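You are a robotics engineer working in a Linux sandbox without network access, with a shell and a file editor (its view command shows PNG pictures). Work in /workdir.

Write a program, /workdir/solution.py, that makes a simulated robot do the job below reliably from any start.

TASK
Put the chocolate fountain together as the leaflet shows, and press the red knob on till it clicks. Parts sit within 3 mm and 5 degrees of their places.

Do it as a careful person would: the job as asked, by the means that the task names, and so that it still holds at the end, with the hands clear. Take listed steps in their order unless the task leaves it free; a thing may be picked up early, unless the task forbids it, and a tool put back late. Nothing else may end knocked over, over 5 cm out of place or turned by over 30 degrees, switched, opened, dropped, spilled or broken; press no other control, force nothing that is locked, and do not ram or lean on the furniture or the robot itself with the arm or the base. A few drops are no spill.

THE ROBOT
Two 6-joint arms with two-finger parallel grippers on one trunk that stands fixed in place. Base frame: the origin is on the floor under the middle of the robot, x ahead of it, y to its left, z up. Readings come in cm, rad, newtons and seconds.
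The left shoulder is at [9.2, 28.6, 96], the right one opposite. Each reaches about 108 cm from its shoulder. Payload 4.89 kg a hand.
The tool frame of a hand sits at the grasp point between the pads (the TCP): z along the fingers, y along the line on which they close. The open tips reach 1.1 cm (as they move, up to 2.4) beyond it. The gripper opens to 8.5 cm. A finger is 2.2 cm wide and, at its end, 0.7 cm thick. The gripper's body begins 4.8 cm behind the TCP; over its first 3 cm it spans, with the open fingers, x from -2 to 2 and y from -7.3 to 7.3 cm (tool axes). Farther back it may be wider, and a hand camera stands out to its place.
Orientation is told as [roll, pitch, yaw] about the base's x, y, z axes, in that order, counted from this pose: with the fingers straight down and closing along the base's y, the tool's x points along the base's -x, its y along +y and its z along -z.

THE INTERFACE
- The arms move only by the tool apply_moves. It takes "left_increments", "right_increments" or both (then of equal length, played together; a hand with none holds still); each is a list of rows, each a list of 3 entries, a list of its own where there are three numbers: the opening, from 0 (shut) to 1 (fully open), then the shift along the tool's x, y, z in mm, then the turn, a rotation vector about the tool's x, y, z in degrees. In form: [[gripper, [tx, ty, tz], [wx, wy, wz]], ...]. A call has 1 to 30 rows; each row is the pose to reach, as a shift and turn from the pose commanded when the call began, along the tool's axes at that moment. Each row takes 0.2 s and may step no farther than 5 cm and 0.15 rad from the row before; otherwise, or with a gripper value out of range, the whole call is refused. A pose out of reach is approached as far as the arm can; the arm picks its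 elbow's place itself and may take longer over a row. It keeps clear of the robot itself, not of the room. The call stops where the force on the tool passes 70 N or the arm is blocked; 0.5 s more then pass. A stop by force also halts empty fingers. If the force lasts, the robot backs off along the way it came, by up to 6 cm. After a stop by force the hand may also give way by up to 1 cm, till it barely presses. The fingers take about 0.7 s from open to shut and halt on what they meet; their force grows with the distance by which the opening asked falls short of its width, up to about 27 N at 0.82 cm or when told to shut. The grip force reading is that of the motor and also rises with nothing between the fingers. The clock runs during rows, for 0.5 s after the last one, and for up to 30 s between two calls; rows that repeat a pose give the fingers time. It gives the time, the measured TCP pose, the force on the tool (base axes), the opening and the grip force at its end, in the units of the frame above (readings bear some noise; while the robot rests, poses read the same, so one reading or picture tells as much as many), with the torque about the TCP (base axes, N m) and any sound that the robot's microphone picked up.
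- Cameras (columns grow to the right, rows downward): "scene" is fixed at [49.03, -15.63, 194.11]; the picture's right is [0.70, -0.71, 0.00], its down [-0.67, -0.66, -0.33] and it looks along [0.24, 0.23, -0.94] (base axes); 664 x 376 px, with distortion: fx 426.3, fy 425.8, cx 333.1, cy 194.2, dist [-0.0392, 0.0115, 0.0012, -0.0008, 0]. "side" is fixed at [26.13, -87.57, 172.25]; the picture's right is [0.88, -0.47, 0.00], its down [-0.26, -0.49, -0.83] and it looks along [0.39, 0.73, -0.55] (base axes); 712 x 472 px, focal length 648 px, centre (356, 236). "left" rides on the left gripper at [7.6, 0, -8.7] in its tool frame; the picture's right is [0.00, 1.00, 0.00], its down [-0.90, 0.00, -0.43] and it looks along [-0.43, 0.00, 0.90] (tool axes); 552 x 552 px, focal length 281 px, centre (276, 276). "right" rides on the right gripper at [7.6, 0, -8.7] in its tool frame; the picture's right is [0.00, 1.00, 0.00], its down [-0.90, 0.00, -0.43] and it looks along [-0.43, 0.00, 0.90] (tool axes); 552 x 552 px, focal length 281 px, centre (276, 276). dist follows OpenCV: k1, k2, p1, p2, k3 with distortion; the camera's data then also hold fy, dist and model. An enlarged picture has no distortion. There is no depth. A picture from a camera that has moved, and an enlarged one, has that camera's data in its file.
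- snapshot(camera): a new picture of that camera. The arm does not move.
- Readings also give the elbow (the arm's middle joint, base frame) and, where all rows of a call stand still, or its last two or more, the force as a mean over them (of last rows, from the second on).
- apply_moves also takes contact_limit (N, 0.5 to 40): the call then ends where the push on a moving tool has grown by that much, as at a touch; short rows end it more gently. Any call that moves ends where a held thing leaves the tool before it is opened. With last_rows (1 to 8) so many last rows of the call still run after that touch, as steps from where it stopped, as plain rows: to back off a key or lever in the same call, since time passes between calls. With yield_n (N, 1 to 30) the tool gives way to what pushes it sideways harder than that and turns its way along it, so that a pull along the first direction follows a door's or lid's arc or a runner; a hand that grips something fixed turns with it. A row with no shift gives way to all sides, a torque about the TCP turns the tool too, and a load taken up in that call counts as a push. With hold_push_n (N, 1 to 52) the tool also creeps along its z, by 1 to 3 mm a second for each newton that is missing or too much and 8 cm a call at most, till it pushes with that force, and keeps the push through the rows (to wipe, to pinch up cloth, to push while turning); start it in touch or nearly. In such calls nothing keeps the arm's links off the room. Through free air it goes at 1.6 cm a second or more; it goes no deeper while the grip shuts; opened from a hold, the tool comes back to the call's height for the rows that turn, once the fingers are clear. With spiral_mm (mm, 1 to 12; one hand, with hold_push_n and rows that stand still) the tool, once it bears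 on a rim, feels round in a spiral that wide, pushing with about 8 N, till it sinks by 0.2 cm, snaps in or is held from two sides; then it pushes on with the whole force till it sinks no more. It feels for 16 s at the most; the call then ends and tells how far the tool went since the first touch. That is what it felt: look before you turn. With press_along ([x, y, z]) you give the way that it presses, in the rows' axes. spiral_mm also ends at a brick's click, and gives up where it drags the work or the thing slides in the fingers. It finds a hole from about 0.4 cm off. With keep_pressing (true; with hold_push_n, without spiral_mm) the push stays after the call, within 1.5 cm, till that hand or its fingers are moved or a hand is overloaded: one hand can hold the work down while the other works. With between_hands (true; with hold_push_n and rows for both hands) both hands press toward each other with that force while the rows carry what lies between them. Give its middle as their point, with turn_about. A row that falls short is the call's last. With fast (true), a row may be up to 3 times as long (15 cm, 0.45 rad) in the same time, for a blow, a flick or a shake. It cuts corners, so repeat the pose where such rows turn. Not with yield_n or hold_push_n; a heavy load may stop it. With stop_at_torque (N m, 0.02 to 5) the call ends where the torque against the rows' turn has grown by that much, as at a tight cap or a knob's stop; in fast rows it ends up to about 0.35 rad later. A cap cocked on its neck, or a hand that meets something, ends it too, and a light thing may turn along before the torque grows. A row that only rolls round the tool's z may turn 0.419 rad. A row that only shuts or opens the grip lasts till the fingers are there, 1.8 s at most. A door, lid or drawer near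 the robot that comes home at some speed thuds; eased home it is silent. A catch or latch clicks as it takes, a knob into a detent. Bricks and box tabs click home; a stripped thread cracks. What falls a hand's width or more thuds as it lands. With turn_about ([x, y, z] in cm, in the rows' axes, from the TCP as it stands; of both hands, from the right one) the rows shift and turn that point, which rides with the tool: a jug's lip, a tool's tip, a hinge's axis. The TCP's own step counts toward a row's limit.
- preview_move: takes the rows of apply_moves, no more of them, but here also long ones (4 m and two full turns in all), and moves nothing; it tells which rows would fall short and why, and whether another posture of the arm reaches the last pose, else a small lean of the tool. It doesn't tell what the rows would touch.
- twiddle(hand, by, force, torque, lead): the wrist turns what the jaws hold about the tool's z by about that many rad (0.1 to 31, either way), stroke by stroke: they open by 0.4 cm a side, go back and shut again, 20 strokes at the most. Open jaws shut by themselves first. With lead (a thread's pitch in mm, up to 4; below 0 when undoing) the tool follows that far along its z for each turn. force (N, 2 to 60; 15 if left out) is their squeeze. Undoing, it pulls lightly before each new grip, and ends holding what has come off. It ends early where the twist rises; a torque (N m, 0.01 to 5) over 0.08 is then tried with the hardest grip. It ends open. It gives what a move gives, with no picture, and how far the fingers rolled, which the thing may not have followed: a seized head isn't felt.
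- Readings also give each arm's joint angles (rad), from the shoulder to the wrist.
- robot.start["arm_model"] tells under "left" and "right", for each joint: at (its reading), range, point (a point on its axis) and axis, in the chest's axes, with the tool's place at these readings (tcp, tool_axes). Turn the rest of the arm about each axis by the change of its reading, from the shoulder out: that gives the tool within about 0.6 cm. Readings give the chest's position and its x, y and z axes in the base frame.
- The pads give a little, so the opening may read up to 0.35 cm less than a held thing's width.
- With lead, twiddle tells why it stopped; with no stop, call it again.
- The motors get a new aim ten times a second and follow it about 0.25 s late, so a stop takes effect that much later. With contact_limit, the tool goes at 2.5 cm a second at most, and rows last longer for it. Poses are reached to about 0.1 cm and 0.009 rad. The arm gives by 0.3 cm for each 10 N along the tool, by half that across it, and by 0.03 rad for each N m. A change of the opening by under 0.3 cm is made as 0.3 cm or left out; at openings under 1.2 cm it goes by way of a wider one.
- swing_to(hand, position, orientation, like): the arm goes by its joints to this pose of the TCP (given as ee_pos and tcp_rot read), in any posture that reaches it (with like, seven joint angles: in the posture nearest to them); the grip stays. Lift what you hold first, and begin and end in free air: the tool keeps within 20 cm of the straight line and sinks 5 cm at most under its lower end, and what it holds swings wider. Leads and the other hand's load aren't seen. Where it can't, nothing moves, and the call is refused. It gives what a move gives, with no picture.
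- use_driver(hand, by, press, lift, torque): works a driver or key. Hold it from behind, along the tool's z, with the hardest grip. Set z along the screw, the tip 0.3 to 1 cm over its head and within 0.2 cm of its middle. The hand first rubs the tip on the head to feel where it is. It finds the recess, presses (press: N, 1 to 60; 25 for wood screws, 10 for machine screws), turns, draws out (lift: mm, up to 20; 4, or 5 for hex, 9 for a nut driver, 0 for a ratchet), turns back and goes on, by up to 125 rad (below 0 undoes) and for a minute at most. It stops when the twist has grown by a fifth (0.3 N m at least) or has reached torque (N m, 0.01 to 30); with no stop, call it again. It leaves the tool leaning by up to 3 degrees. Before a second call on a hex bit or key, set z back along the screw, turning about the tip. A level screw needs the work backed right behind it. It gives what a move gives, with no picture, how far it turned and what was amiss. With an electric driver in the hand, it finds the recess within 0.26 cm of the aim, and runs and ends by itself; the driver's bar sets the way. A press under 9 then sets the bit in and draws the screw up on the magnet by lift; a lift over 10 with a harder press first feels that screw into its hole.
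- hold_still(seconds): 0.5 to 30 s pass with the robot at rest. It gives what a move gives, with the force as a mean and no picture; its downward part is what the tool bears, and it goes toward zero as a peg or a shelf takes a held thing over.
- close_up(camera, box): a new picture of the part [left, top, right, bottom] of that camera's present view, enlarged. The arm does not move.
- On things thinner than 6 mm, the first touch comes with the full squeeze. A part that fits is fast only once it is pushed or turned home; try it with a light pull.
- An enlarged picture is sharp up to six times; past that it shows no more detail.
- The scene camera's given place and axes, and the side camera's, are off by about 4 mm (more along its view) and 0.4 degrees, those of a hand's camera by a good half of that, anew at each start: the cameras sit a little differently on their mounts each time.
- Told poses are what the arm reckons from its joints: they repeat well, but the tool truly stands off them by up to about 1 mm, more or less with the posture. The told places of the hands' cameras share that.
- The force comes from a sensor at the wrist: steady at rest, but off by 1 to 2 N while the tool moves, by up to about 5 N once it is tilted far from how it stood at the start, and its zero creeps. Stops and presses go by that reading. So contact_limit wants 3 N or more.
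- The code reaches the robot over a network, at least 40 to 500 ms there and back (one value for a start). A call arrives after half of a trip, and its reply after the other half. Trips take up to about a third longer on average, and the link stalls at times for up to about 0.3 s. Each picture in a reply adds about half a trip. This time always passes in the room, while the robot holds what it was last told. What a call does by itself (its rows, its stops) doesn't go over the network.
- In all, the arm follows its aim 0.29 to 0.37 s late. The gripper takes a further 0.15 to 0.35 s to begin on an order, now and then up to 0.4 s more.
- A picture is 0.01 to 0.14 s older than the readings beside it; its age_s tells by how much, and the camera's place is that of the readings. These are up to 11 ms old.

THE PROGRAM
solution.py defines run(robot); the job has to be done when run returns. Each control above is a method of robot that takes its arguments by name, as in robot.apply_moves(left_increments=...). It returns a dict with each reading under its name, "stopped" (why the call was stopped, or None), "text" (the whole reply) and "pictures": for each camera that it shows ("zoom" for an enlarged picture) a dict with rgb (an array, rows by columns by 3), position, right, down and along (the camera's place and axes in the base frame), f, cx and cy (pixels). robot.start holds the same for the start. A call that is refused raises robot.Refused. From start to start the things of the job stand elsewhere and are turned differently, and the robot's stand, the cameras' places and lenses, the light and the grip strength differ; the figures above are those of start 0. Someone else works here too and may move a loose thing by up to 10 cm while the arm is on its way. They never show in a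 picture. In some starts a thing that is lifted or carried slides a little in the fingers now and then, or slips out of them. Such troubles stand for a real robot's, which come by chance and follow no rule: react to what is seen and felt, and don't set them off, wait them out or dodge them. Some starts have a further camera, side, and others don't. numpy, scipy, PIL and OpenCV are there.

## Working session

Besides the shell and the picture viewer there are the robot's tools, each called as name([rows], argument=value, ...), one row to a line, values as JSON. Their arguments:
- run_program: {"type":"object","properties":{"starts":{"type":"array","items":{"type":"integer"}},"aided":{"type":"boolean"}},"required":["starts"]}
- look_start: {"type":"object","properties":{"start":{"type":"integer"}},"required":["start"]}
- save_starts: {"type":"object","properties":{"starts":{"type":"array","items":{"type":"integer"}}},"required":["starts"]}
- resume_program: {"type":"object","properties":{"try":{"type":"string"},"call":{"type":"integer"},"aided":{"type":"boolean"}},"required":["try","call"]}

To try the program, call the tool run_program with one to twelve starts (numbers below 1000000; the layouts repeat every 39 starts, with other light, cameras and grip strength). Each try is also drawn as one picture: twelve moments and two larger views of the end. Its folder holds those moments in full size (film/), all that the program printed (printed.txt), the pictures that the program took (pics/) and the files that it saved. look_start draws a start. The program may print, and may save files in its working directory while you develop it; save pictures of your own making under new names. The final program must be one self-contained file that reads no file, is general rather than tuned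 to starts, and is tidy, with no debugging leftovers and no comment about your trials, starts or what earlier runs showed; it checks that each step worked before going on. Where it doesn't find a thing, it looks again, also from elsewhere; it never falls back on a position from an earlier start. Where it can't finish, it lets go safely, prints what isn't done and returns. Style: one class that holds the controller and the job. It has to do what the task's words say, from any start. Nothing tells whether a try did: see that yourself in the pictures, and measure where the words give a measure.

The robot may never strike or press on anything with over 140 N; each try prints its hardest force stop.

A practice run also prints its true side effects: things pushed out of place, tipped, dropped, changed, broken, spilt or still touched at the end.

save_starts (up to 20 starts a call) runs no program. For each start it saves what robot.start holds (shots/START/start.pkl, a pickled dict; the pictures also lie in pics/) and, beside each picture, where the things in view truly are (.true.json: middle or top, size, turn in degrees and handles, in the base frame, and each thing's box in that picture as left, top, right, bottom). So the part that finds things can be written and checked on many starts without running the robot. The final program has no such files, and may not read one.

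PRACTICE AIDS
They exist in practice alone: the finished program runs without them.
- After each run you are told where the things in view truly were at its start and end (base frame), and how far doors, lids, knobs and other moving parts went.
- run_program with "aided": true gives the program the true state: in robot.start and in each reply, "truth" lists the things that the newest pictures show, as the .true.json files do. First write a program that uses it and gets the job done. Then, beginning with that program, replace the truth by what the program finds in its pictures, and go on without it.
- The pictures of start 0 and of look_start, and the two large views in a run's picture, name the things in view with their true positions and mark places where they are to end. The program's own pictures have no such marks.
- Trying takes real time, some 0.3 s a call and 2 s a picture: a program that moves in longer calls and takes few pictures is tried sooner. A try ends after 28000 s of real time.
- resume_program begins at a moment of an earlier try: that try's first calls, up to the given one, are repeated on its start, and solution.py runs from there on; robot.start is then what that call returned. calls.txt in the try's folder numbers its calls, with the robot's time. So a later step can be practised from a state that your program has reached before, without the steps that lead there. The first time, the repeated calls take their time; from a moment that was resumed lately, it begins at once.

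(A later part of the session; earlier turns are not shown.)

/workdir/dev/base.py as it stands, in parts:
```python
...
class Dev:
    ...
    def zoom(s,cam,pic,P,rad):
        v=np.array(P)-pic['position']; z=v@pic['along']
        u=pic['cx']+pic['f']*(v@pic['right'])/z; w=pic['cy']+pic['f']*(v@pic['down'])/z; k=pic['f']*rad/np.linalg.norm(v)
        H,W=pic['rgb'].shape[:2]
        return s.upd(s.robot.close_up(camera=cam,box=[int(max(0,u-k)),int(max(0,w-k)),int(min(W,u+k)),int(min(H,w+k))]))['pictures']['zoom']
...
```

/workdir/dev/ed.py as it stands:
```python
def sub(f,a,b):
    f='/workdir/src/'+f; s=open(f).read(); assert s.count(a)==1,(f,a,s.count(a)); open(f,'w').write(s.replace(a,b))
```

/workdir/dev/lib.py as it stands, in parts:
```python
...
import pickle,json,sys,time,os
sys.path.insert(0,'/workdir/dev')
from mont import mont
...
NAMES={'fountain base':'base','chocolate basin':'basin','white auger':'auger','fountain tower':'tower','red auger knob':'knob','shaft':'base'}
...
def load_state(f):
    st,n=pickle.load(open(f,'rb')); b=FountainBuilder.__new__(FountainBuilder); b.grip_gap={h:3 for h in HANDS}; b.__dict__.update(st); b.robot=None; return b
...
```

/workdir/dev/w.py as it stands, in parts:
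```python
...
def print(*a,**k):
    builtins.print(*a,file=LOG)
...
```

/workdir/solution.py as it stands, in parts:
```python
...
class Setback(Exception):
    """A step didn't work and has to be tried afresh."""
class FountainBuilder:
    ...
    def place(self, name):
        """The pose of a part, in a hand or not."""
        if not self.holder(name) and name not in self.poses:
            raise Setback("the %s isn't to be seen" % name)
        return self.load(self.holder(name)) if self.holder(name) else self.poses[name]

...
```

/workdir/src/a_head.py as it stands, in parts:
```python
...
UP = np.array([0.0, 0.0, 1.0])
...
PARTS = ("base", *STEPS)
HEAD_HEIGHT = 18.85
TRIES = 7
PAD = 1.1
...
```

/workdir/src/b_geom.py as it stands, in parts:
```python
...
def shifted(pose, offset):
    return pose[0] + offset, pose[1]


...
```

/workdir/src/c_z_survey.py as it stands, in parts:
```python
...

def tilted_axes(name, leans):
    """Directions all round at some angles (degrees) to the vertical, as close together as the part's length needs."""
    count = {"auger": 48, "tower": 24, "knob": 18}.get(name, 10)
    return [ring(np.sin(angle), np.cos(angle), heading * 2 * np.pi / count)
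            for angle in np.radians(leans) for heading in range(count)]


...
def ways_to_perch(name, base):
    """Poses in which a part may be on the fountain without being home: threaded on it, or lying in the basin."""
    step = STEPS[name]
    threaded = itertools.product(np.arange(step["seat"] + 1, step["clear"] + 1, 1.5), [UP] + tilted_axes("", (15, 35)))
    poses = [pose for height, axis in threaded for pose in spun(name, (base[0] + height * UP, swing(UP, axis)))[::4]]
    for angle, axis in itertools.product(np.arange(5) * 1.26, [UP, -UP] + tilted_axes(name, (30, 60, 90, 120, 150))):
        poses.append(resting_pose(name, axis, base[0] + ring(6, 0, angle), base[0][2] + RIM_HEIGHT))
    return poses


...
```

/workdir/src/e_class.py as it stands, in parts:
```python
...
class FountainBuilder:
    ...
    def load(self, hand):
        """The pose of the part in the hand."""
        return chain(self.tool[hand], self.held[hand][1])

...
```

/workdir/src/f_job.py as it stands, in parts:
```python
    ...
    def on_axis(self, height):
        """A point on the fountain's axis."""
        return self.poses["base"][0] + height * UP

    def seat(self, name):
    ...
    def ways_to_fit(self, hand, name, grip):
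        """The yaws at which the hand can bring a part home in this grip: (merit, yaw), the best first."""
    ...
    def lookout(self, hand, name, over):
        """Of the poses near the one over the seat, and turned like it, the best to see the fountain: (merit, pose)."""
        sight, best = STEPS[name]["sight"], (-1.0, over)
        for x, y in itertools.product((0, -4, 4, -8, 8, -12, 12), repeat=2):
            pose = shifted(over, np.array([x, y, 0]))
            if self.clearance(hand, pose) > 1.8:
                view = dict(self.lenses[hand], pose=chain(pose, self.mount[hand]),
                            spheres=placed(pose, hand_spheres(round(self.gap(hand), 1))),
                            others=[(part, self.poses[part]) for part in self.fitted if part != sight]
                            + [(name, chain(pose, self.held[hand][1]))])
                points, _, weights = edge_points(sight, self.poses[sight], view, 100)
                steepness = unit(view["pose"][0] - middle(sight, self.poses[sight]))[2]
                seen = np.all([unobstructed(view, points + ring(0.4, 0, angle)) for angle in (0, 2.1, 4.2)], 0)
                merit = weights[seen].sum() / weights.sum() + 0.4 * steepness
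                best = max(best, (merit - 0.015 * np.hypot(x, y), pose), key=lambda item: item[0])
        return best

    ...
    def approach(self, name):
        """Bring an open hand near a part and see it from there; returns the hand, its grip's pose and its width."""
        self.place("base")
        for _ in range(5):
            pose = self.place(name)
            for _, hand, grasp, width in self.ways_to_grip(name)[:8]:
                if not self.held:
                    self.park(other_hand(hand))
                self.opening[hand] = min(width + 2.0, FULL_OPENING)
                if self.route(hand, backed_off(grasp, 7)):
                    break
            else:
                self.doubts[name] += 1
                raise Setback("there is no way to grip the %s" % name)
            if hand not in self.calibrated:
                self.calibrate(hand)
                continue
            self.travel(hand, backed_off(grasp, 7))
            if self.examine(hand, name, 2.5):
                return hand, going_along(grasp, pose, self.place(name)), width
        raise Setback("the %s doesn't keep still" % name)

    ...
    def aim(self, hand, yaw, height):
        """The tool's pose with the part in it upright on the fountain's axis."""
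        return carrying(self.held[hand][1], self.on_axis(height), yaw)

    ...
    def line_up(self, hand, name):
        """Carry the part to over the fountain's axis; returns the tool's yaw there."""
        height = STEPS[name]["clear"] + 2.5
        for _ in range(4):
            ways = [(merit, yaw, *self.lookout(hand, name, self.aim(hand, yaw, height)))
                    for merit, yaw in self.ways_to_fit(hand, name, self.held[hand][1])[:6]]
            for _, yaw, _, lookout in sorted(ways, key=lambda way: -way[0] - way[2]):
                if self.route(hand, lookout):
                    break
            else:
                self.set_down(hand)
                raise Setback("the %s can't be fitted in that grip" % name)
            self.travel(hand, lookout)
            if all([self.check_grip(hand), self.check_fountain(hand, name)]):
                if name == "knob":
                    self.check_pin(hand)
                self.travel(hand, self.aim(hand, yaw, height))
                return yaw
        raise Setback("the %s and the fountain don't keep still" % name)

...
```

run_program(starts=[20,21,22,23,24,25,26,27,28])

```text
start 20: the program ran to its end; ended at 553 s after 221 calls; force stops 0; side effects: none; picture: runs/023_start20/film.png
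truly, at the start (base frame, cm): fountain base middle [75.2, 8.0, 95.7], turned -90.0 degrees; chocolate basin middle [80.1, 38.4, 92.8], turned 174.0 degrees; white auger middle [87.0, 21.5, 99.2], turned -90.0 degrees; fountain tower middle [65.5, 23.5, 97.9], turned 139.0 degrees; large tier middle [83.5, -21.0, 92.9], turned -90.0 degrees; medium tier middle [70.0, -7.0, 92.9], turned -90.0 degrees; small tier middle [85.5, -8.0, 92.9], turned -90.0 degrees; crown cup middle [71.8, -27.9, 92.6], turned -29.0 degrees; red auger knob middle [62.2, 38.9, 92.4], turned -122.0 degrees; pastry board middle [77.5, 8.0, 91.7], turned -90.0 degrees
truly, at the end (base frame, cm): fountain base middle [75.2, 8.0, 95.7], turned -90.0 degrees; chocolate basin middle [75.5, 8.0, 98.0], turned -156.0 degrees; white auger middle [75.5, 8.0, 105.4], turned -75.0 degrees; fountain tower middle [75.6, 8.0, 103.5], turned -176.0 degrees; large tier middle [75.7, 8.0, 101.3], turned -75.0 degrees; medium tier middle [75.7, 8.0, 104.3], turned -75.0 degrees; small tier middle [75.6, 8.0, 107.1], turned -75.0 degrees; crown cup middle [75.6, 8.0, 110.4], turned -59.0 degrees; red auger knob middle [75.5, 8.0, 113.3], turned -17.0 degrees
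truly, parts that move: kitchen scale tare button slides from 0 (shut) to 2 (open) mm: -0 at the start, -0 to -0 on the way, -0 at the end; top baking drawer slides from 0 (shut) to 380 (open) mm: 0 at the start, 0 to 0 on the way, 0 at the end; hob power key slides from 0 (shut) to 2 (open) mm: -0 at the start, -0 to -0 on the way, -0 at the end; hob plus key slides from 0 (shut) to 2 (open) mm: -0 at the start, -0 to -0 on the way, -0 at the end; hob minus key slides from 0 (shut) to 2 (open) mm: -0 at the start, -0 to -0 on the way, -0 at the end; dial turns from 0 (shut) to 355 (open) degrees: 0 at the start, 0 to 0 on the way, 0 at the end; second baking drawer slides from 0 (shut) to 380 (open) mm: 0 at the start, 0 to 0 on the way, 0 at the end
The fountain is assembled and its knob has clicked.

start 21: the program ran to its end; ended at 575 s after 230 calls; force stops 0; side effects: none; picture: runs/023_start21/film.png
truly, at the start (base frame, cm): fountain base middle [80.2, -2.0, 95.7], turned -90.0 degrees; chocolate basin middle [81.7, 32.6, 92.8], turned -92.0 degrees; white auger middle [92.0, 11.5, 99.2], turned -90.0 degrees; fountain tower middle [78.3, 10.1, 97.9], turned -31.0 degrees; large tier middle [88.5, -31.0, 92.9], turned -90.0 degrees; medium tier middle [73.3, -18.4, 92.9], turned 58.0 degrees; small tier middle [87.7, -15.8, 92.9], turned 158.0 degrees; crown cup middle [72.1, -36.9, 92.6], turned 166.0 degrees; red auger knob middle [73.2, 21.1, 92.4], turned 48.0 degrees
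truly, at the end (base frame, cm): fountain base middle [80.2, -2.0, 95.7], turned -90.0 degrees; chocolate basin middle [80.5, -2.0, 98.0], turned 145.0 degrees; white auger middle [80.5, -2.0, 105.4], turned -30.0 degrees; fountain tower middle [80.6, -2.0, 103.5], turned -60.0 degrees; large tier middle [80.6, -2.0, 101.3], turned -74.0 degrees; medium tier middle [80.6, -2.0, 104.3], turned -2.0 degrees; small tier middle [80.6, -2.0, 107.1], turned 157.0 degrees; crown cup middle [80.6, -2.0, 110.4], turned -149.0 degrees; red auger knob middle [80.5, -2.0, 113.3], turned 2.0 degrees
truly, parts that move: kitchen scale tare button slides from 0 (shut) to 2 (open) mm: -0 at the start, -0 to -0 on the way, -0 at the end; top baking drawer slides from 0 (shut) to 380 (open) mm: 0 at the start, 0 to 0 on the way, 0 at the end; hob power key slides from 0 (shut) to 2 (open) mm: -0 at the start, -0 to -0 on the way, -0 at the end; hob plus key slides from 0 (shut) to 2 (open) mm: -0 at the start, -0 to -0 on the way, -0 at the end; hob minus key slides from 0 (shut) to 2 (open) mm: -0 at the start, -0 to -0 on the way, -0 at the end; dial turns from 0 (shut) to 355 (open) degrees: 0 at the start, 0 to 0 on the way, 0 at the end
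Setback with the basin: the basin slipped out of the fingers
The fountain is assembled and its knob has clicked.

start 22: the program ran to its end; ended at 499 s after 230 calls; force stops 0; side effects: none; picture: runs/023_start22/film.png
truly, at the start (base frame, cm): fountain base middle [72.9, -8.6, 95.7], turned 89.0 degrees; chocolate basin middle [79.9, 23.2, 92.8], turned -104.0 degrees; white auger middle [87.0, 6.5, 99.2], turned -90.0 degrees; fountain tower middle [76.0, 5.3, 97.9], turned 41.0 degrees; large tier middle [80.6, -43.1, 92.9], turned 135.0 degrees; medium tier middle [70.0, -22.0, 92.9], turned -90.0 degrees; small tier middle [88.8, -20.9, 92.9], turned 85.0 degrees; crown cup middle [64.8, -42.1, 92.6], turned -4.0 degrees; red auger knob middle [64.9, 24.8, 92.4], turned 79.0 degrees
truly, at the end (base frame, cm): fountain base middle [72.9, -8.6, 95.7], turned 89.0 degrees; chocolate basin middle [72.6, -8.6, 98.0], turned -134.0 degrees; white auger middle [72.6, -8.6, 105.4], turned -46.0 degrees; fountain tower middle [72.6, -8.7, 103.5], turned 86.0 degrees; large tier middle [72.6, -8.7, 101.3], turned 165.0 degrees; medium tier middle [72.6, -8.7, 104.3], turned -75.0 degrees; small tier middle [72.6, -8.7, 107.1], turned 100.0 degrees; crown cup middle [72.6, -8.7, 110.4], turned -34.0 degrees; red auger knob middle [72.6, -8.6, 113.3], turned 33.0 degrees
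truly, parts that move: kitchen scale tare button slides from 0 (shut) to 2 (open) mm: -0 at the start, -0 to -0 on the way, -0 at the end; top baking drawer slides from 0 (shut) to 380 (open) mm: 0 at the start, 0 to 0 on the way, 0 at the end; hob power key slides from 0 (shut) to 2 (open) mm: -0 at the start, -0 to -0 on the way, -0 at the end; hob plus key slides from 0 (shut) to 2 (open) mm: -0 at the start, -0 to -0 on the way, -0 at the end; hob minus key slides from 0 (shut) to 2 (open) mm: -0 at the start, -0 to -0 on the way, -0 at the end; dial turns from 0 (shut) to 355 (open) degrees: 0 at the start, 0 to 0 on the way, 0 at the end; second baking drawer slides from 0 (shut) to 380 (open) mm: 0 at the start, 0 to 0 on the way, 0 at the end
The fountain is assembled and its knob has clicked.

start 23: the program ran to its end; ended at 492 s after 206 calls; force stops 0; side effects: none; picture: runs/023_start23/film.png
truly, at the start (base frame, cm): fountain base middle [65.3, 8.2, 95.7], turned 179.0 degrees; chocolate basin middle [81.0, 35.0, 92.8], turned -90.0 degrees; white auger middle [87.0, 21.5, 99.2], turned -90.0 degrees; fountain tower middle [87.7, 12.4, 97.9], turned 49.0 degrees; large tier middle [83.5, -21.0, 92.9], turned -90.0 degrees; medium tier middle [70.0, -7.0, 92.9], turned -90.0 degrees; small tier middle [81.8, -8.0, 92.9], turned -34.0 degrees; crown cup middle [66.9, -28.6, 92.6], turned -156.0 degrees; red auger knob middle [69.8, 42.0, 92.4], turned 6.0 degrees
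truly, at the end (base frame, cm): fountain base middle [65.3, 8.2, 95.7], turned 179.0 degrees; chocolate basin middle [65.3, 7.9, 98.0], turned -75.0 degrees; white auger middle [65.3, 7.9, 105.4], turned -74.0 degrees; fountain tower middle [65.3, 8.0, 103.5], turned 79.0 degrees; large tier middle [65.4, 7.9, 101.3], turned -60.0 degrees; medium tier middle [65.3, 7.9, 104.3], turned -75.0 degrees; small tier middle [65.3, 8.0, 107.1], turned -19.0 degrees; crown cup middle [65.3, 8.0, 110.4], turned 160.0 degrees; red auger knob middle [65.3, 7.9, 113.3], turned 67.0 degrees
truly, parts that move: kitchen scale tare button slides from 0 (shut) to 2 (open) mm: -0 at the start, -0 to -0 on the way, -0 at the end; top baking drawer slides from 0 (shut) to 380 (open) mm: 0 at the start, 0 to 0 on the way, 0 at the end; hob power key slides from 0 (shut) to 2 (open) mm: -0 at the start, -0 to -0 on the way, -0 at the end; hob plus key slides from 0 (shut) to 2 (open) mm: -0 at the start, -0 to -0 on the way, -0 at the end; dial turns from 0 (shut) to 355 (open) degrees: 0 at the start, 0 to 0 on the way, 0 at the end; second baking drawer slides from 0 (shut) to 380 (open) mm: 0 at the start, 0 to 0 on the way, 0 at the end
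The fountain is assembled and its knob has clicked.

start 24: the program ran to its end; ended at 475 s after 218 calls; force stops 0; side effects: none; picture: runs/023_start24/film.png
truly, at the start (base frame, cm): fountain base middle [67.5, -4.1, 95.7], turned -91.0 degrees; chocolate basin middle [81.0, 20.0, 92.8], turned -90.0 degrees; white auger middle [87.0, 6.5, 99.2], turned -90.0 degrees; fountain tower middle [80.5, 7.1, 97.9], turned -70.0 degrees; large tier middle [83.5, -36.0, 92.9], turned -90.0 degrees; medium tier middle [70.0, -22.0, 92.9], turned -90.0 degrees; small tier middle [87.0, -21.4, 92.9], turned -135.0 degrees; crown cup middle [65.5, -37.1, 92.6], turned -96.0 degrees; red auger knob middle [69.6, 22.0, 92.4], turned -134.0 degrees
truly, at the end (base frame, cm): fountain base middle [67.5, -4.1, 95.7], turned -91.0 degrees; chocolate basin middle [67.7, -4.1, 98.0], turned -15.0 degrees; white auger middle [67.8, -4.1, 105.4], turned -127.0 degrees; fountain tower middle [67.7, -4.1, 103.5], turned -99.0 degrees; large tier middle [67.7, -4.1, 101.3], turned -75.0 degrees; medium tier middle [67.7, -4.1, 104.3], turned -151.0 degrees; small tier middle [67.7, -4.1, 107.1], turned -121.0 degrees; crown cup middle [67.7, -4.1, 110.4], turned 154.0 degrees; red auger knob middle [67.8, -4.1, 113.3], turned -61.0 degrees
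truly, parts that move: kitchen scale tare button slides from 0 (shut) to 2 (open) mm: -0 at the start, -0 to -0 on the way, -0 at the end; top baking drawer slides from 0 (shut) to 380 (open) mm: 0 at the start, 0 to 0 on the way, 0 at the end; hob power key slides from 0 (shut) to 2 (open) mm: -0 at the start, -0 to -0 on the way, -0 at the end; hob plus key slides from 0 (shut) to 2 (open) mm: -0 at the start, -0 to -0 on the way, -0 at the end; second baking drawer slides from 0 (shut) to 380 (open) mm: 0 at the start, 0 to 0 on the way, 0 at the end; dial turns from 0 (shut) to 355 (open) degrees: 0 at the start, 0 to 0 on the way, 0 at the end
The fountain is assembled and its knob has clicked.

start 25: the program ran to its end; ended at 470 s after 204 calls; force stops 0; side effects: none; picture: runs/023_start25/film.png
truly, at the start (base frame, cm): fountain base middle [60.5, 10.8, 95.7], turned 96.0 degrees; chocolate basin middle [64.1, 41.2, 92.8], turned 7.0 degrees; white auger middle [72.0, 23.2, 99.2], turned -90.0 degrees; fountain tower middle [73.8, 10.6, 97.9], turned 131.0 degrees; large tier middle [64.4, -24.5, 92.9], turned -129.0 degrees; medium tier middle [50.6, -6.0, 92.9], turned 111.0 degrees; small tier middle [67.8, -6.1, 92.9], turned 166.0 degrees; crown cup middle [49.1, -23.4, 92.6], turned -167.0 degrees; red auger knob middle [51.1, 42.0, 92.4], turned -64.0 degrees; pastry board middle [62.4, 9.8, 91.7], turned -90.0 degrees
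truly, at the end (base frame, cm): fountain base middle [60.5, 10.8, 95.7], turned 96.0 degrees; chocolate basin middle [60.3, 10.7, 98.0], turned -68.0 degrees; white auger middle [60.2, 10.8, 105.4], turned -120.0 degrees; fountain tower middle [60.3, 10.7, 103.5], turned -124.0 degrees; large tier middle [60.3, 10.7, 101.3], turned -174.0 degrees; medium tier middle [60.3, 10.7, 104.3], turned 36.0 degrees; small tier middle [60.3, 10.7, 107.1], turned -179.0 degrees; crown cup middle [60.4, 10.7, 110.4], turned 89.0 degrees; red auger knob middle [60.2, 10.8, 113.3], turned -20.0 degrees
truly, parts that move: kitchen scale tare button slides from 0 (shut) to 2 (open) mm: -0 at the start, -0 to -0 on the way, -0 at the end; top baking drawer slides from 0 (shut) to 380 (open) mm: 0 at the start, 0 to 0 on the way, 0 at the end; hob power key slides from 0 (shut) to 2 (open) mm: -0 at the start, -0 to -0 on the way, -0 at the end; hob plus key slides from 0 (shut) to 2 (open) mm: -0 at the start, -0 to -0 on the way, -0 at the end; hob minus key slides from 0 (shut) to 2 (open) mm: -0 at the start, -0 to -0 on the way, -0 at the end; dial turns from 0 (shut) to 355 (open) degrees: 0 at the start, 0 to 0 on the way, 0 at the end; second baking drawer slides from 0 (shut) to 380 (open) mm: 0 at the start, 0 to 0 on the way, 0 at the end
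The fountain is assembled and its knob has clicked.

start 26: the program ran to its end; ended at 530 s after 220 calls; force stops 0; side effects: none; picture: runs/023_start26/film.png
truly, at the start (base frame, cm): fountain base middle [60.2, -2.0, 95.7], turned -90.0 degrees; chocolate basin middle [66.0, 25.0, 92.8], turned -90.0 degrees; white auger middle [72.0, 11.5, 99.2], turned -90.0 degrees; fountain tower middle [55.5, 12.0, 97.9], turned -90.0 degrees; large tier middle [64.2, -40.9, 92.9], turned 8.0 degrees; medium tier middle [55.0, -17.0, 92.9], turned -90.0 degrees; small tier middle [68.3, -17.4, 92.9], turned -92.0 degrees; crown cup middle [69.6, -27.9, 92.6], turned 91.0 degrees; red auger knob middle [48.5, 29.3, 92.4], turned -23.0 degrees; pastry board middle [62.5, -2.0, 91.7], turned -90.0 degrees
truly, at the end (base frame, cm): fountain base middle [60.2, -2.0, 95.7], turned -90.0 degrees; chocolate basin middle [60.5, -2.0, 98.0], turned -10.0 degrees; white auger middle [60.5, -2.0, 105.4], turned -15.0 degrees; fountain tower middle [60.4, -2.1, 103.5], turned -13.0 degrees; large tier middle [60.4, -2.1, 101.3], turned 22.0 degrees; medium tier middle [60.4, -2.0, 104.3], turned -105.0 degrees; small tier middle [60.4, -2.1, 107.1], turned -91.0 degrees; crown cup middle [60.4, -2.1, 110.4], turned 166.0 degrees; red auger knob middle [60.5, -2.0, 113.3], turned -64.0 degrees
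truly, parts that move: kitchen scale tare button slides from 0 (shut) to 2 (open) mm: -0 at the start, -0 to -0 on the way, -0 at the end; top baking drawer slides from 0 (shut) to 380 (open) mm: 0 at the start, 0 to 0 on the way, 0 at the end; hob power key slides from 0 (shut) to 2 (open) mm: -0 at the start, -0 to -0 on the way, -0 at the end; hob plus key slides from 0 (shut) to 2 (open) mm: -0 at the start, -0 to -0 on the way, -0 at the end; second baking drawer slides from 0 (shut) to 380 (open) mm: 0 at the start, 0 to 0 on the way, 0 at the end; dial turns from 0 (shut) to 355 (open) degrees: 0 at the start, 0 to 0 on the way, 0 at the end
Setback with the basin: the hand met something at the basin
The fountain is assembled and its knob has clicked.

start 27: the program ran to its end; ended at 604 s after 262 calls; force stops 0; side effects: none; picture: runs/023_start27/film.png
truly, at the start (base frame, cm): fountain base middle [80.8, 1.0, 95.7], turned 5.0 degrees; chocolate basin middle [80.0, 27.0, 92.8], turned -89.0 degrees; white auger middle [86.2, 13.5, 99.2], turned -89.0 degrees; fountain tower middle [67.2, 9.5, 97.9], turned 9.0 degrees; large tier middle [83.2, -29.0, 92.9], turned -89.0 degrees; medium tier middle [73.6, -14.5, 92.9], turned 174.0 degrees; small tier middle [85.0, -16.0, 92.9], turned -89.0 degrees; crown cup middle [66.3, -34.0, 92.6], turned -66.0 degrees; red auger knob middle [66.4, 34.9, 92.4], turned 16.0 degrees
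truly, at the end (base frame, cm): fountain base middle [80.8, 1.0, 95.7], turned 5.0 degrees; chocolate basin middle [80.9, 1.3, 98.0], turned -169.0 degrees; white auger middle [80.8, 1.3, 105.4], turned -89.0 degrees; fountain tower middle [80.9, 1.3, 103.5], turned 69.0 degrees; large tier middle [80.9, 1.3, 101.3], turned -59.0 degrees; medium tier middle [80.8, 1.4, 104.3], turned 114.0 degrees; small tier middle [80.8, 1.3, 107.1], turned -86.0 degrees; crown cup middle [80.9, 1.3, 110.4], turned -149.0 degrees; red auger knob middle [80.8, 1.3, 113.3], turned 47.0 degrees
truly, parts that move: kitchen scale tare button slides from 0 (shut) to 2 (open) mm: -0 at the start, -0 to -0 on the way, -0 at the end; top baking drawer slides from 0 (shut) to 380 (open) mm: 0 at the start, 0 to 0 on the way, 0 at the end; hob power key slides from 0 (shut) to 2 (open) mm: -0 at the start, -0 to -0 on the way, -0 at the end; hob plus key slides from 0 (shut) to 2 (open) mm: -0 at the start, -0 to -0 on the way, -0 at the end; dial turns from 0 (shut) to 355 (open) degrees: 0 at the start, 0 to 0 on the way, 0 at the end; hob minus key slides from 0 (shut) to 2 (open) mm: -0 at the start, -0 to -0 on the way, -0 at the end; second baking drawer slides from 0 (shut) to 380 (open) mm: 0 at the start, 0 to 0 on the way, 0 at the end
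Setback with the small tier: the small tier slipped out of the fingers
Setback with the small tier: the small tier slipped out of the fingers
Setback with the crown cup: the crown cup slipped out of the fingers
The fountain is assembled and its knob has clicked.

start 28: the program ran to its end; ended at 851 s after 318 calls; force stops 0; side effects: none; picture: runs/023_start28/film.png
truly, at the start (base frame, cm): fountain base middle [79.4, 0.1, 95.7], turned -174.0 degrees; chocolate basin middle [76.0, 25.0, 92.8], turned -90.0 degrees; white auger middle [82.0, 11.5, 99.2], turned -90.0 degrees; fountain tower middle [71.0, -17.5, 97.9], turned 57.0 degrees; large tier middle [81.1, -31.8, 92.9], turned 176.0 degrees; medium tier middle [62.4, -5.3, 92.9], turned -159.0 degrees; small tier middle [80.5, -18.0, 92.9], turned -90.0 degrees; crown cup middle [60.6, -28.8, 92.6], turned 164.0 degrees; red auger knob middle [64.2, 25.9, 92.4], turned -40.0 degrees; pastry board middle [72.5, -2.0, 91.7], turned -90.0 degrees
truly, at the end (base frame, cm): fountain base middle [79.4, 0.1, 95.7], turned -174.0 degrees; chocolate basin middle [79.4, -0.2, 98.0], turned -63.0 degrees; white auger middle [79.4, -0.2, 105.4], turned -75.0 degrees; fountain tower middle [79.5, -0.1, 103.5], turned 127.0 degrees; large tier middle [79.5, -0.1, 101.3], turned -173.0 degrees; medium tier middle [79.5, -0.1, 104.3], turned -158.0 degrees; small tier middle [79.5, -0.1, 107.1], turned -75.0 degrees; crown cup middle [79.5, -0.2, 110.4], turned 36.0 degrees; red auger knob middle [79.4, -0.2, 113.3], turned -94.0 degrees
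truly, parts that move: kitchen scale tare button slides from 0 (shut) to 2 (open) mm: -0 at the start, -0 to -0 on the way, -0 at the end; top baking drawer slides from 0 (shut) to 380 (open) mm: 0 at the start, 0 to 0 on the way, 0 at the end; hob power key slides from 0 (shut) to 2 (open) mm: -0 at the start, -0 to -0 on the way, -0 at the end; hob plus key slides from 0 (shut) to 2 (open) mm: -0 at the start, -0 to -0 on the way, -0 at the end; dial turns from 0 (shut) to 355 (open) degrees: 0 at the start, 0 to 0 on the way, 0 at the end; second baking drawer slides from 0 (shut) to 380 (open) mm: 0 at the start, 0 to 0 on the way, 0 at the end
Setback with the basin: the basin slipped out of the fingers
Setback with the basin: the basin slipped out of the fingers
Setback with the basin: the fountain isn't where it was
Setback with the basin: the fountain isn't where it was
Setback with the basin: the fountain isn't where it was
Setback with the crown cup: the crown cup slipped out of the fingers
The fountain is assembled and its knob has clicked.
```

```bash
cd /workdir; cp -r src dev/src_023; awk '{printf "%s:%s:%s ", $1,$2,substr($4,1,5)} NR>150{exit}' runs/023_start28/calls.txt; echo; python3 - <<'EOF'
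import cv2,numpy as np,glob,json
fs=sorted(glob.glob('/workdir/runs/023_start28/pics/*zoom.png'))[9:69]
ims=[]
for f in fs:
    im=cv2.resize(cv2.imread(f),(150,150)); cv2.putText(im,f.split('/')[-1][:3],(2,14),0,.5,(0,255,255),1); ims.append(im)
cv2.imwrite('/tmp/k.png',np.vstack([np.hstack(ims[i:i+10]) for i in range(0,60,10)]))
EOF
```

```text
1:3.9:apply 2:7.2:apply 3:7.5:close 4:8.3:close 5:8.7:close 6:9.1:close 7:28.6:apply 8:28.9:close 9:33.5:apply 10:33.8:close 11:38.3:apply 12:38.6:close 13:43.9:apply 14:44.1:close 15:48.0:apply 16:48.2:close 17:58.9:apply 18:59.1:close 19:63.3:apply 20:63.6:close 21:66.4:apply 22:68.7:apply 23:71.4:apply 24:73.6:hold_ 25:75.7:apply 26:78.0:apply 27:82.2:apply 28:82.4:close 29:82.9:close 30:83.3:close 31:95.4:close 32:104.3:apply 33:104.5:close 34:109.0:apply 35:109.2:close 36:111.4:apply 37:114.0:apply 38:116.2:apply 39:118.5:hold_ 40:120.6:apply 41:122.9:apply 42:127.2:apply 43:127.5:close 44:127.9:close 45:128.3:close 46:141.5:close 47:150.2:apply 48:150.5:close 49:154.6:apply 50:154.9:close 51:157.9:apply 52:160.2:apply 53:167.2:apply 54:167.5:close 55:168.2:close 56:170.8:hold_ 57:172.8:apply 58:178.2:apply 59:183.6:apply 60:185.3:apply 61:187.6:apply 62:192.1:apply 63:192.4:close 64:192.8:close 65:193.2:close 66:205.6:close 67:211.7:close 68:221.4:apply 69:221.7:close 70:225.8:apply 71:226.0:close 72:228.9:apply 73:231.2:apply 74:237.7:apply 75:238.0:close 76:238.7:close 77:241.3:hold_ 78:247.9:apply 79:248.2:close 80:248.6:close 81:249.0:close 82:261.8:close 83:272.9:apply 84:273.2:close 85:273.9:close 86:276.6:hold_ 87:278.5:apply 88:285.1:apply 89:285.4:close 90:285.8:close 91:286.2:close 92:299.2:close 93:306.7:apply 94:307.0:close 95:309.2:close 96:315.1:close 97:321.9:apply 98:322.1:close 99:324.2:close 100:335.7:apply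 101:336.0:close 102:336.8:close 103:342.5:apply 104:345.2:apply 105:345.5:close 106:347.7:apply 107:350.6:apply 108:351.7:apply 109:353.9:apply 110:355.7:apply 111:358.0:apply 112:358.2:close 113:363.8:apply 114:367.2:apply 115:367.5:close 116:372.9:apply 117:373.1:close 118:375.4:apply 119:377.3:apply 120:379.6:apply 121:383.5:apply 122:383.8:close 123:384.8:close 124:390.0:apply 125:391.9:apply 126:392.1:close 127:394.6:apply 128:396.3:apply 129:397.9:apply 130:400.8:apply 131:402.8:apply 132:404.9:apply 133:406.6:apply 134:408.9:apply 135:409.1:close 136:418.0:apply 137:418.3:close 138:422.6:apply 139:422.8:close 140:425.4:apply 141:427.6:apply 142:435.3:apply 143:435.6:close 144:439.6:close 145:445.3:apply 146:448.6:apply 147:448.8:close 148:451.1:apply 149:452.8:apply 150:454.4:apply 151:457.4:apply 
```

View /tmp/k.png

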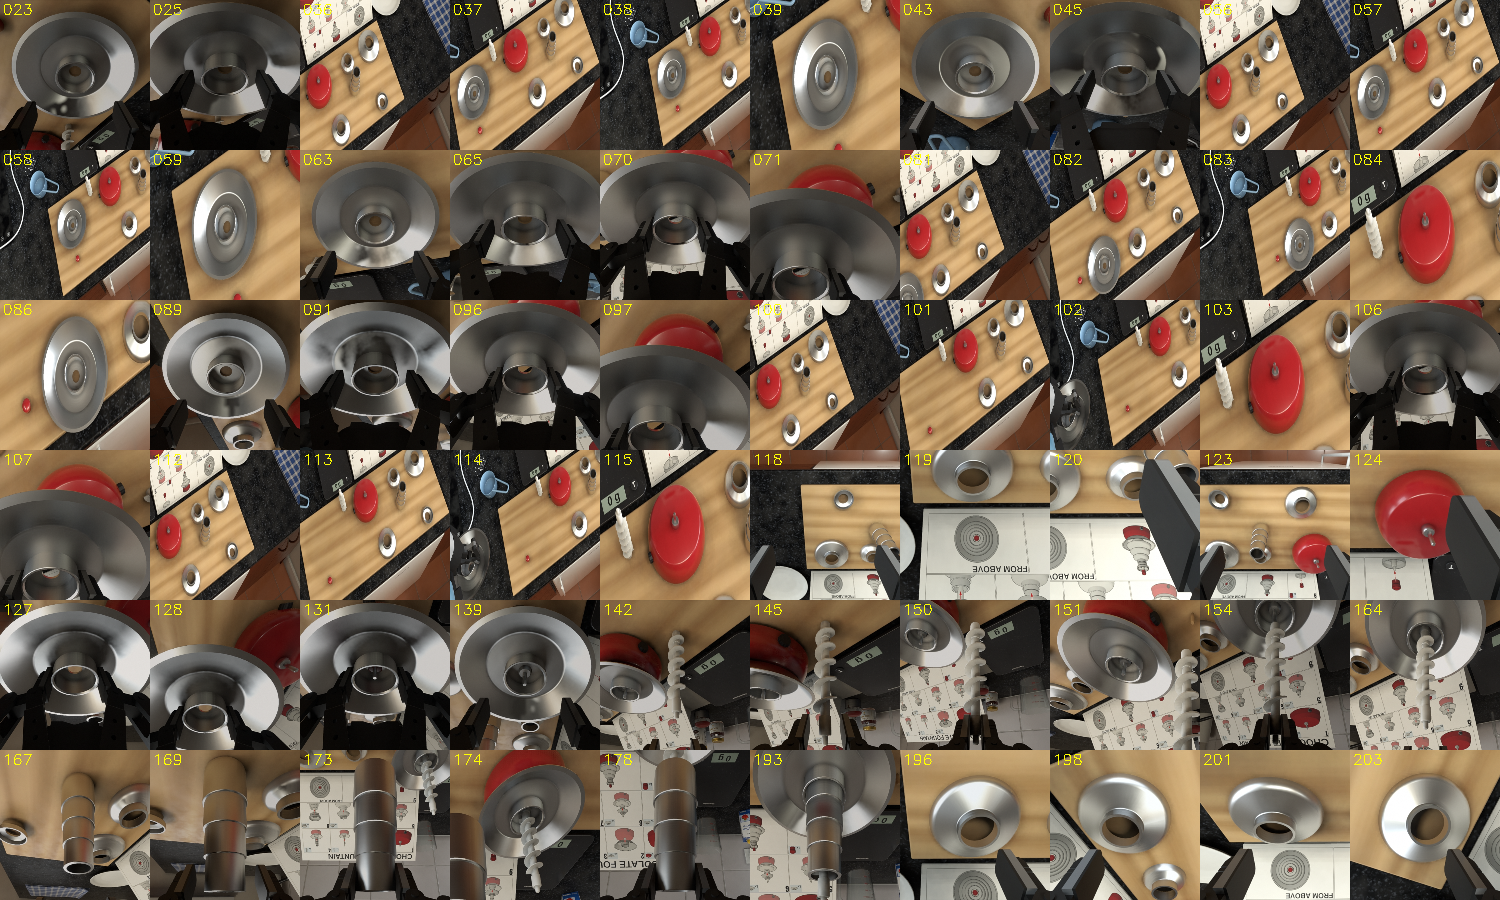

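```bash
cd /workdir && cat > /tmp/lk2.py <<'EOF'
exec(open('/workdir/dev/lib.py').read())
def layouts():
    yield 28,(72.5,-2.0),{'base':(79.4,-.2),'auger':(82,11.5),'tower':(71,-17.5),'large tier':(81.1,-31.8),'medium tier':(62.4,-5.3),'small tier':(80.5,-18),'crown cup':(60.6,-28.8),'knob':(64.2,25.9)}
    yield 46,(72.5,-2.0),{'base':(70.7,6.4),'auger':(82,11.5),'tower':(83.6,-1.6),'large tier':(75.5,-34),'medium tier':(61.6,-16.1),'small tier':(80.5,-18),'crown cup':(64,-34.4),'knob':(62.2,28)}
    for s in range(20):
        T={NAMES.get(t['name'],t['name']):t['centre'][:2] for t in json.load(open(f'/workdir/shots/{s}/pics/000_scene.true.json'))['things'] if 'size' in t}
        yield s,(T['auger'][0]-9.5,T['auger'][1]-13.5),{n:T[n] for n in PARTS if n in T and n!='basin'}
b=load_state('/workdir/runs/022_start8/'+sorted(f for f in os.listdir('/workdir/runs/022_start8') if f.startswith('state'))[1]); h=list(b.held)[0]
for s,c,T in layouts():
    b.board=(np.array([*c,91.4]),np.eye(3)); b.poses={n:(np.array([*p,91.4]),np.eye(3)) for n,p in T.items()}; t=time.time()
    W=[(m,y,*b.lookout(h,'basin',b.aim(h,y,11.1))) for m,y in b.ways_to_fit(h,'basin',b.held[h][1])[:6]]
    w=max(W,key=lambda w:w[0]+w[2]); print(s,'%.2f'%w[2],(w[3][0]-b.aim(h,w[1],11.1)[0]).round(),'%.0fs'%(time.time()-t),end=' | ')
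print()
EOF
python3 /tmp/lk2.py; python3 - <<'EOF'
import sys; sys.path.insert(0,'/workdir/dev')
from ed import sub
sub('f_job.py','''        for x, y in itertools.product((0, -4, 4, -8, 8, -12, 12), repeat=2):
            pose = shifted(over, np.array([x, y, 0]))
''','''        for offset in itertools.product(range(-12, 13, 4), range(-12, 13, 4), (0, 8)):
            pose = shifted(over, np.array(offset))
''')
sub('f_job.py','''merit - 0.015 * np.hypot(x, y), pose)''','''merit - 0.015 * np.linalg.norm(offset[:2]) - 0.025 * offset[2], pose)''')
sub('f_job.py','''                best = max(best, (merit - 0.015 * np.linalg.norm(offset[:2]) - 0.025 * offset[2], pose), key=lambda item: item[0])
''','''                merit -= 0.015 * np.linalg.norm(offset[:2]) + 0.025 * offset[2]
                best = max(best, (merit, pose), key=lambda item: item[0])
''')
EOF
python3 /tmp/lk2.py
```

```text
28 0.61 [-4.  0.  0.] 1s | 46 1.13 [  0. -12.   0.] 1s | 0 1.16 [12.  0.  0.] 2s | 1 1.11 [  4. -12.   0.] 1s | 2 1.11 [  4. -12.   0.] 1s | 3 1.16 [ 8. -8.  0.] 1s | 4 1.16 [ 8. -8.  0.] 1s | 5 1.16 [ 8. -8.  0.] 1s | 6 1.16 [ 8. -8.  0.] 1s | 7 1.13 [  0. -12.   0.] 1s | 8 1.11 [  4. -12.   0.] 1s | 28 0.61 [-4.  0.  0.] 1s | 46 1.13 [  0. -12.   0.] 2s | 0 1.16 [12.  0.  0.] 3s | 1 1.11 [  4. -12.   0.] 2s | 2 1.11 [  4. -12.   0.] 2s | 3 1.16 [ 8. -8.  0.] 2s | 4 1.16 [ 8. -8.  0.] 2s | 5 1.16 [ 8. -8.  0.] 2s | 6 1.16 [ 8. -8.  0.] 3s | 7 1.13 [  0. -12.   0.] 2s | 8 1.11 [  4. -12.   0.] 3s | Traceback (most recent call last):
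  File "/tmp/lk2.py", line 12, in <module>
    w=max(W,key=lambda w:w[0]+w[2]); print(s,'%.2f'%w[2],(w[3][0]-b.aim(h,w[1],11.1)[0]).round(),'%.0fs'%(time.time()-t),end=' | ')
ValueError: max() iterable argument is empty
Traceback (most recent call last):
  File "/tmp/lk2.py", line 12, in <module>
    w=max(W,key=lambda w:w[0]+w[2]); print(s,'%.2f'%w[2],(w[3][0]-b.aim(h,w[1],11.1)[0]).round(),'%.0fs'%(time.time()-t),end=' | ')
ValueError: max() iterable argument is empty
```

```bash
cd /workdir && awk '{printf "%s:%s:%s ", $1,$2,substr($4,1,5)} NR>40{exit}' runs/023_start26/calls.txt; echo; python3 - <<'EOF'
import cv2,numpy as np,glob,json
fs=sorted(glob.glob('/workdir/runs/023_start26/pics/*zoom.png'))[:20]
ims=[]
for f in fs:
    im=cv2.resize(cv2.imread(f),(200,200)); cv2.putText(im,f.split('/')[-1][:3],(2,14),0,.5,(0,255,255),1); ims.append(im)
cv2.imwrite('/tmp/k26.png',np.vstack([np.hstack(ims[i:i+6]) for i in (2,8,14)]))
EOF
```

```text
1:3.5:apply 2:6.5:apply 3:6.6:close 4:7.3:close 5:7.5:close 6:7.7:close 7:19.6:close 8:28.8:apply 9:28.9:close 10:33.3:apply 11:33.4:close 12:37.9:apply 13:38.0:close 14:42.9:apply 15:43.0:close 16:46.7:apply 17:46.8:close 18:57.2:apply 19:57.3:close 20:61.0:apply 21:63.2:hold_ 22:64.7:apply 23:66.9:apply 24:70.9:apply 25:71.0:close 26:71.2:close 27:71.5:close 28:82.3:close 29:93.1:apply 30:93.2:close 31:97.2:apply 32:97.3:close 33:99.9:apply 34:102.1:apply 35:110.4:apply 36:110.5:close 37:111.0:close 38:113.6:apply 39:116.2:apply 40:116.3:close 41:118.2:apply 
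```

View /tmp/k26.png

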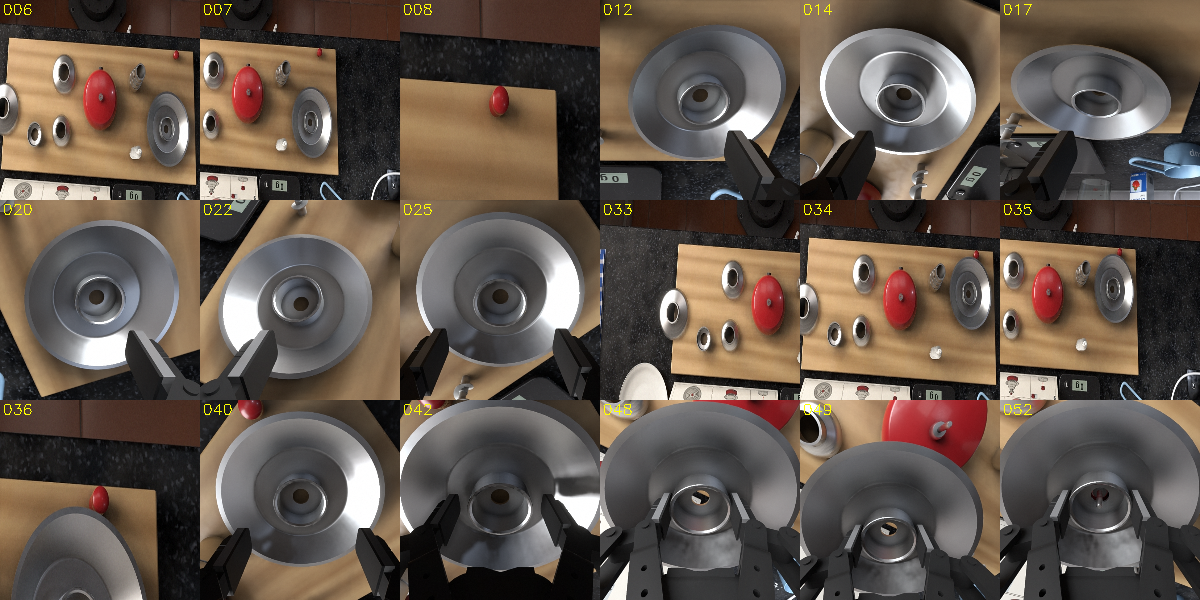

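```bash
cd /workdir && python3 - <<'EOF'
import sys; sys.path.insert(0,'/workdir/dev')
from ed import sub
sub('f_job.py','''            ways = [(merit, yaw, *self.lookout(hand, name, self.aim(hand, yaw, height)))
                    for merit, yaw in self.ways_to_fit(hand, name, self.held[hand][1])[:6]]
''','''            fits = self.ways_to_fit(hand, name, self.held[hand][1])
            ways = [(merit, yaw, *self.lookout(hand, name, self.aim(hand, yaw, height)))
                    for merit, yaw in fits[:4] + fits[4:18:2]]
''')
s=open('/tmp/lk2.py').read()
s=s.replace("W=[(m,y,*b.lookout(h,'basin',b.aim(h,y,11.1))) for m,y in b.ways_to_fit(h,'basin',b.held[h][1])[:6]]","F=b.ways_to_fit(h,'basin',b.held[h][1]); W=[(m,y,*b.lookout(h,'basin',b.aim(h,y,11.1))) for m,y in F[:4]+F[4:18:2]]\n    if s==28 or not W: print(s,[(round(float(w[0]),1),w[1],round(float(w[2]),2)) for w in W])\n    if not W: continue")
s=s.replace("'%.2f'%w[2],","'%.2f'%w[2],w[1],")
open('/tmp/lk2.py','w').write(s)
EOF
python3 /tmp/lk2.py
```

```text
28 [(0.8, -15, 0.4), (0.8, -30, 0.53), (0.8, -45, 0.37), (0.8, 0, 0.61), (0.8, -60, 0.55), (0.7, -75, 0.37), (0.7, -90, 0.73), (0.7, -105, 0.97)]
28 0.97 -105 [-12.  -4.   0.] 2s | 46 1.13 60 [ 0. 12.  0.] 5s | 0 1.16 0 [12.  0.  0.] 5s | 1 1.11 -45 [  4. -12.   0.] 4s | 2 1.11 -45 [  4. -12.   0.] 5s | 3 1.16 -30 [ 8. -8.  0.] 5s | 4 1.16 -30 [ 8. -8.  0.] 5s | 5 1.16 -30 [ 8. -8.  0.] 6s | 6 1.16 -30 [ 8. -8.  0.] 5s | 7 1.13 60 [ 0. 12.  0.] 5s | 8 1.11 -45 [  4. -12.   0.] 6s | 9 []
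10 1.16 0 [12.  0.  0.] 5s | 11 1.17 -120 [-8. -8.  0.] 2s | 12 1.16 -30 [ 8. -8.  0.] 4s | 13 1.11 -45 [  4. -12.   0.] 3s | 14 1.16 -30 [ 8. -8.  0.] 4s | 15 1.16 -30 [ 8. -8.  0.] 5s | 16 1.17 -120 [-8. -8.  0.] 3s | 17 1.00 -15 [12. -4.  8.] 7s | 18 1.11 -45 [  4. -12.   0.] 7s | 19 1.11 -45 [  4. -12.   0.] 8s | 
```

```bash
cd /workdir && python3 - <<'EOF'
import sys; sys.path.insert(0,'/workdir/dev')
from ed import sub
sub('f_job.py','''        return self.poses["base"][0] + height * UP
''','''        return self.place("base")[0] + height * UP
''')
sub('f_job.py','''        self.place("base")
        for _ in range(5):
''','''        if "base" not in self.poses:
            raise Setback("the base isn't to be seen")
        for _ in range(5):
''')
sub('a_head.py','TRIES = 7','TRIES = 9')
sub('c_z_survey.py','''    threaded = itertools.product(np.arange(step["seat"] + 1, step["clear"] + 1, 1.5), [UP] + tilted_axes("", (15, 35)))
''','''    heights = np.arange(step["seat"] + 1, step["clear"] + 1, 1.5)
    threaded = itertools.product(heights, [UP] + tilted_axes(name, (15, 35), 10))
''')
sub('c_z_survey.py','''def tilted_axes(name, leans):
    """Directions all round at some angles (degrees) to the vertical, as close together as the part's length needs."""
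    count = {"auger": 48, "tower": 24, "knob": 18}.get(name, 10)
''','''def tilted_axes(name, leans, count=None):
    """Directions all round at some angles (degrees) to the vertical; unless counted, as many as the part needs."""
    count = count or {"auger": 48, "tower": 24, "knob": 18}.get(name, 10)
''')
EOF
dev/mk.sh && awk 'length>120{print FILENAME":"FNR": "length}' solution.py; grep -n -i -E "truth|debug|start [0-9]|trial|open\(|pickle|sleep" solution.py | grep -v "trials\b" | head; sed -n '/def lookout/,/return best/p;/def line_up/,/keep still/p;/def any_way/,/def any_swing/p' solution.py
```

```text
568:    """Of some trial poses, the one that best fits the view when shifted (see match_near) and turned by about give.
    def any_way(self, name, pose, view, reach):
        """Fit a part that rests near a pose, in whatever way it stands or lies; squarely, if that fits as well."""
        standing, others = (ways_to_rest(name, middle(name, pose), self.board, upright) for upright in (True, False))
        pose, matched = locate(name, [pose] + standing + others, view, reach, 0.25, 0.12)
        if 0.25 < matched < SHAPES[name]["usual"] and SHAPES[name]["radius"] > 2.5:
            tips = [np.r_[0, 0, 0, ring(angle, 0, heading)] for angle in (0.07, 0.15) for heading in range(6)]
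            finer = locate(name, [nudged(name, pose, tip) for tip in tips], view, 0.8, 0.8, 0.06)
            pose, matched = clearly_better((pose, matched), finer)
        if 15 < lean(pose) < 165 or name == "auger":
            return pose, matched
        centre, top = middle(name, pose), self.board[0][2]
        floor = top - BOARD_THICKNESS * (centre[2] < top + (SHAPES[name]["height"] - BOARD_THICKNESS) / 2)
        square = resting_pose(name, UP * np.sign(pose[1][2, 2]), centre, floor)
        return clearly_better(locate(name, [square], view, 0.6, 0, 0.003), (pose, matched))

    def any_swing(self, hand, view):
    def lookout(self, hand, name, over):
        """Of the poses near the one over the seat, and turned like it, the best to see the fountain: (merit, pose)."""
        sight, best = STEPS[name]["sight"], (-1.0, over)
        for offset in itertools.product(range(-12, 13, 4), range(-12, 13, 4), (0, 8)):
            pose = shifted(over, np.array(offset))
            if self.clearance(hand, pose) > 1.8:
                view = dict(self.lenses[hand], pose=chain(pose, self.mount[hand]),
                            spheres=placed(pose, hand_spheres(round(self.gap(hand), 1))),
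                            others=[(part, self.poses[part]) for part in self.fitted if part != sight]
                            + [(name, chain(pose, self.held[hand][1]))])
                points, _, weights = edge_points(sight, self.poses[sight], view, 100)
                steepness = unit(view["pose"][0] - middle(sight, self.poses[sight]))[2]
                seen = np.all([unobstructed(view, points + ring(0.4, 0, angle)) for angle in (0, 2.1, 4.2)], 0)
                merit = weights[seen].sum() / weights.sum() + 0.4 * steepness
                merit -= 0.015 * np.linalg.norm(offset[:2]) + 0.025 * offset[2]
                best = max(best, (merit, pose), key=lambda item: item[0])
        return best
    def line_up(self, hand, name):
        """Carry the part to over the fountain's axis; returns the tool's yaw there."""
        height = STEPS[name]["clear"] + 2.5
        for _ in range(4):
            fits = self.ways_to_fit(hand, name, self.held[hand][1])
            ways = [(merit, yaw, *self.lookout(hand, name, self.aim(hand, yaw, height)))
                    for merit, yaw in fits[:4] + fits[4:18:2]]
            for _, yaw, _, lookout in sorted(ways, key=lambda way: -way[0] - way[2]):
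                if self.route(hand, lookout):
                    break
            else:
                self.set_down(hand)
                raise Setback("the %s can't be fitted in that grip" % name)
            self.travel(hand, lookout)
            if all([self.check_grip(hand), self.check_fountain(hand, name)]):
                if name == "knob":
                    self.check_pin(hand)
                self.travel(hand, self.aim(hand, yaw, height))
                return yaw
        raise Setback("the %s and the fountain don't keep still" % name)
```

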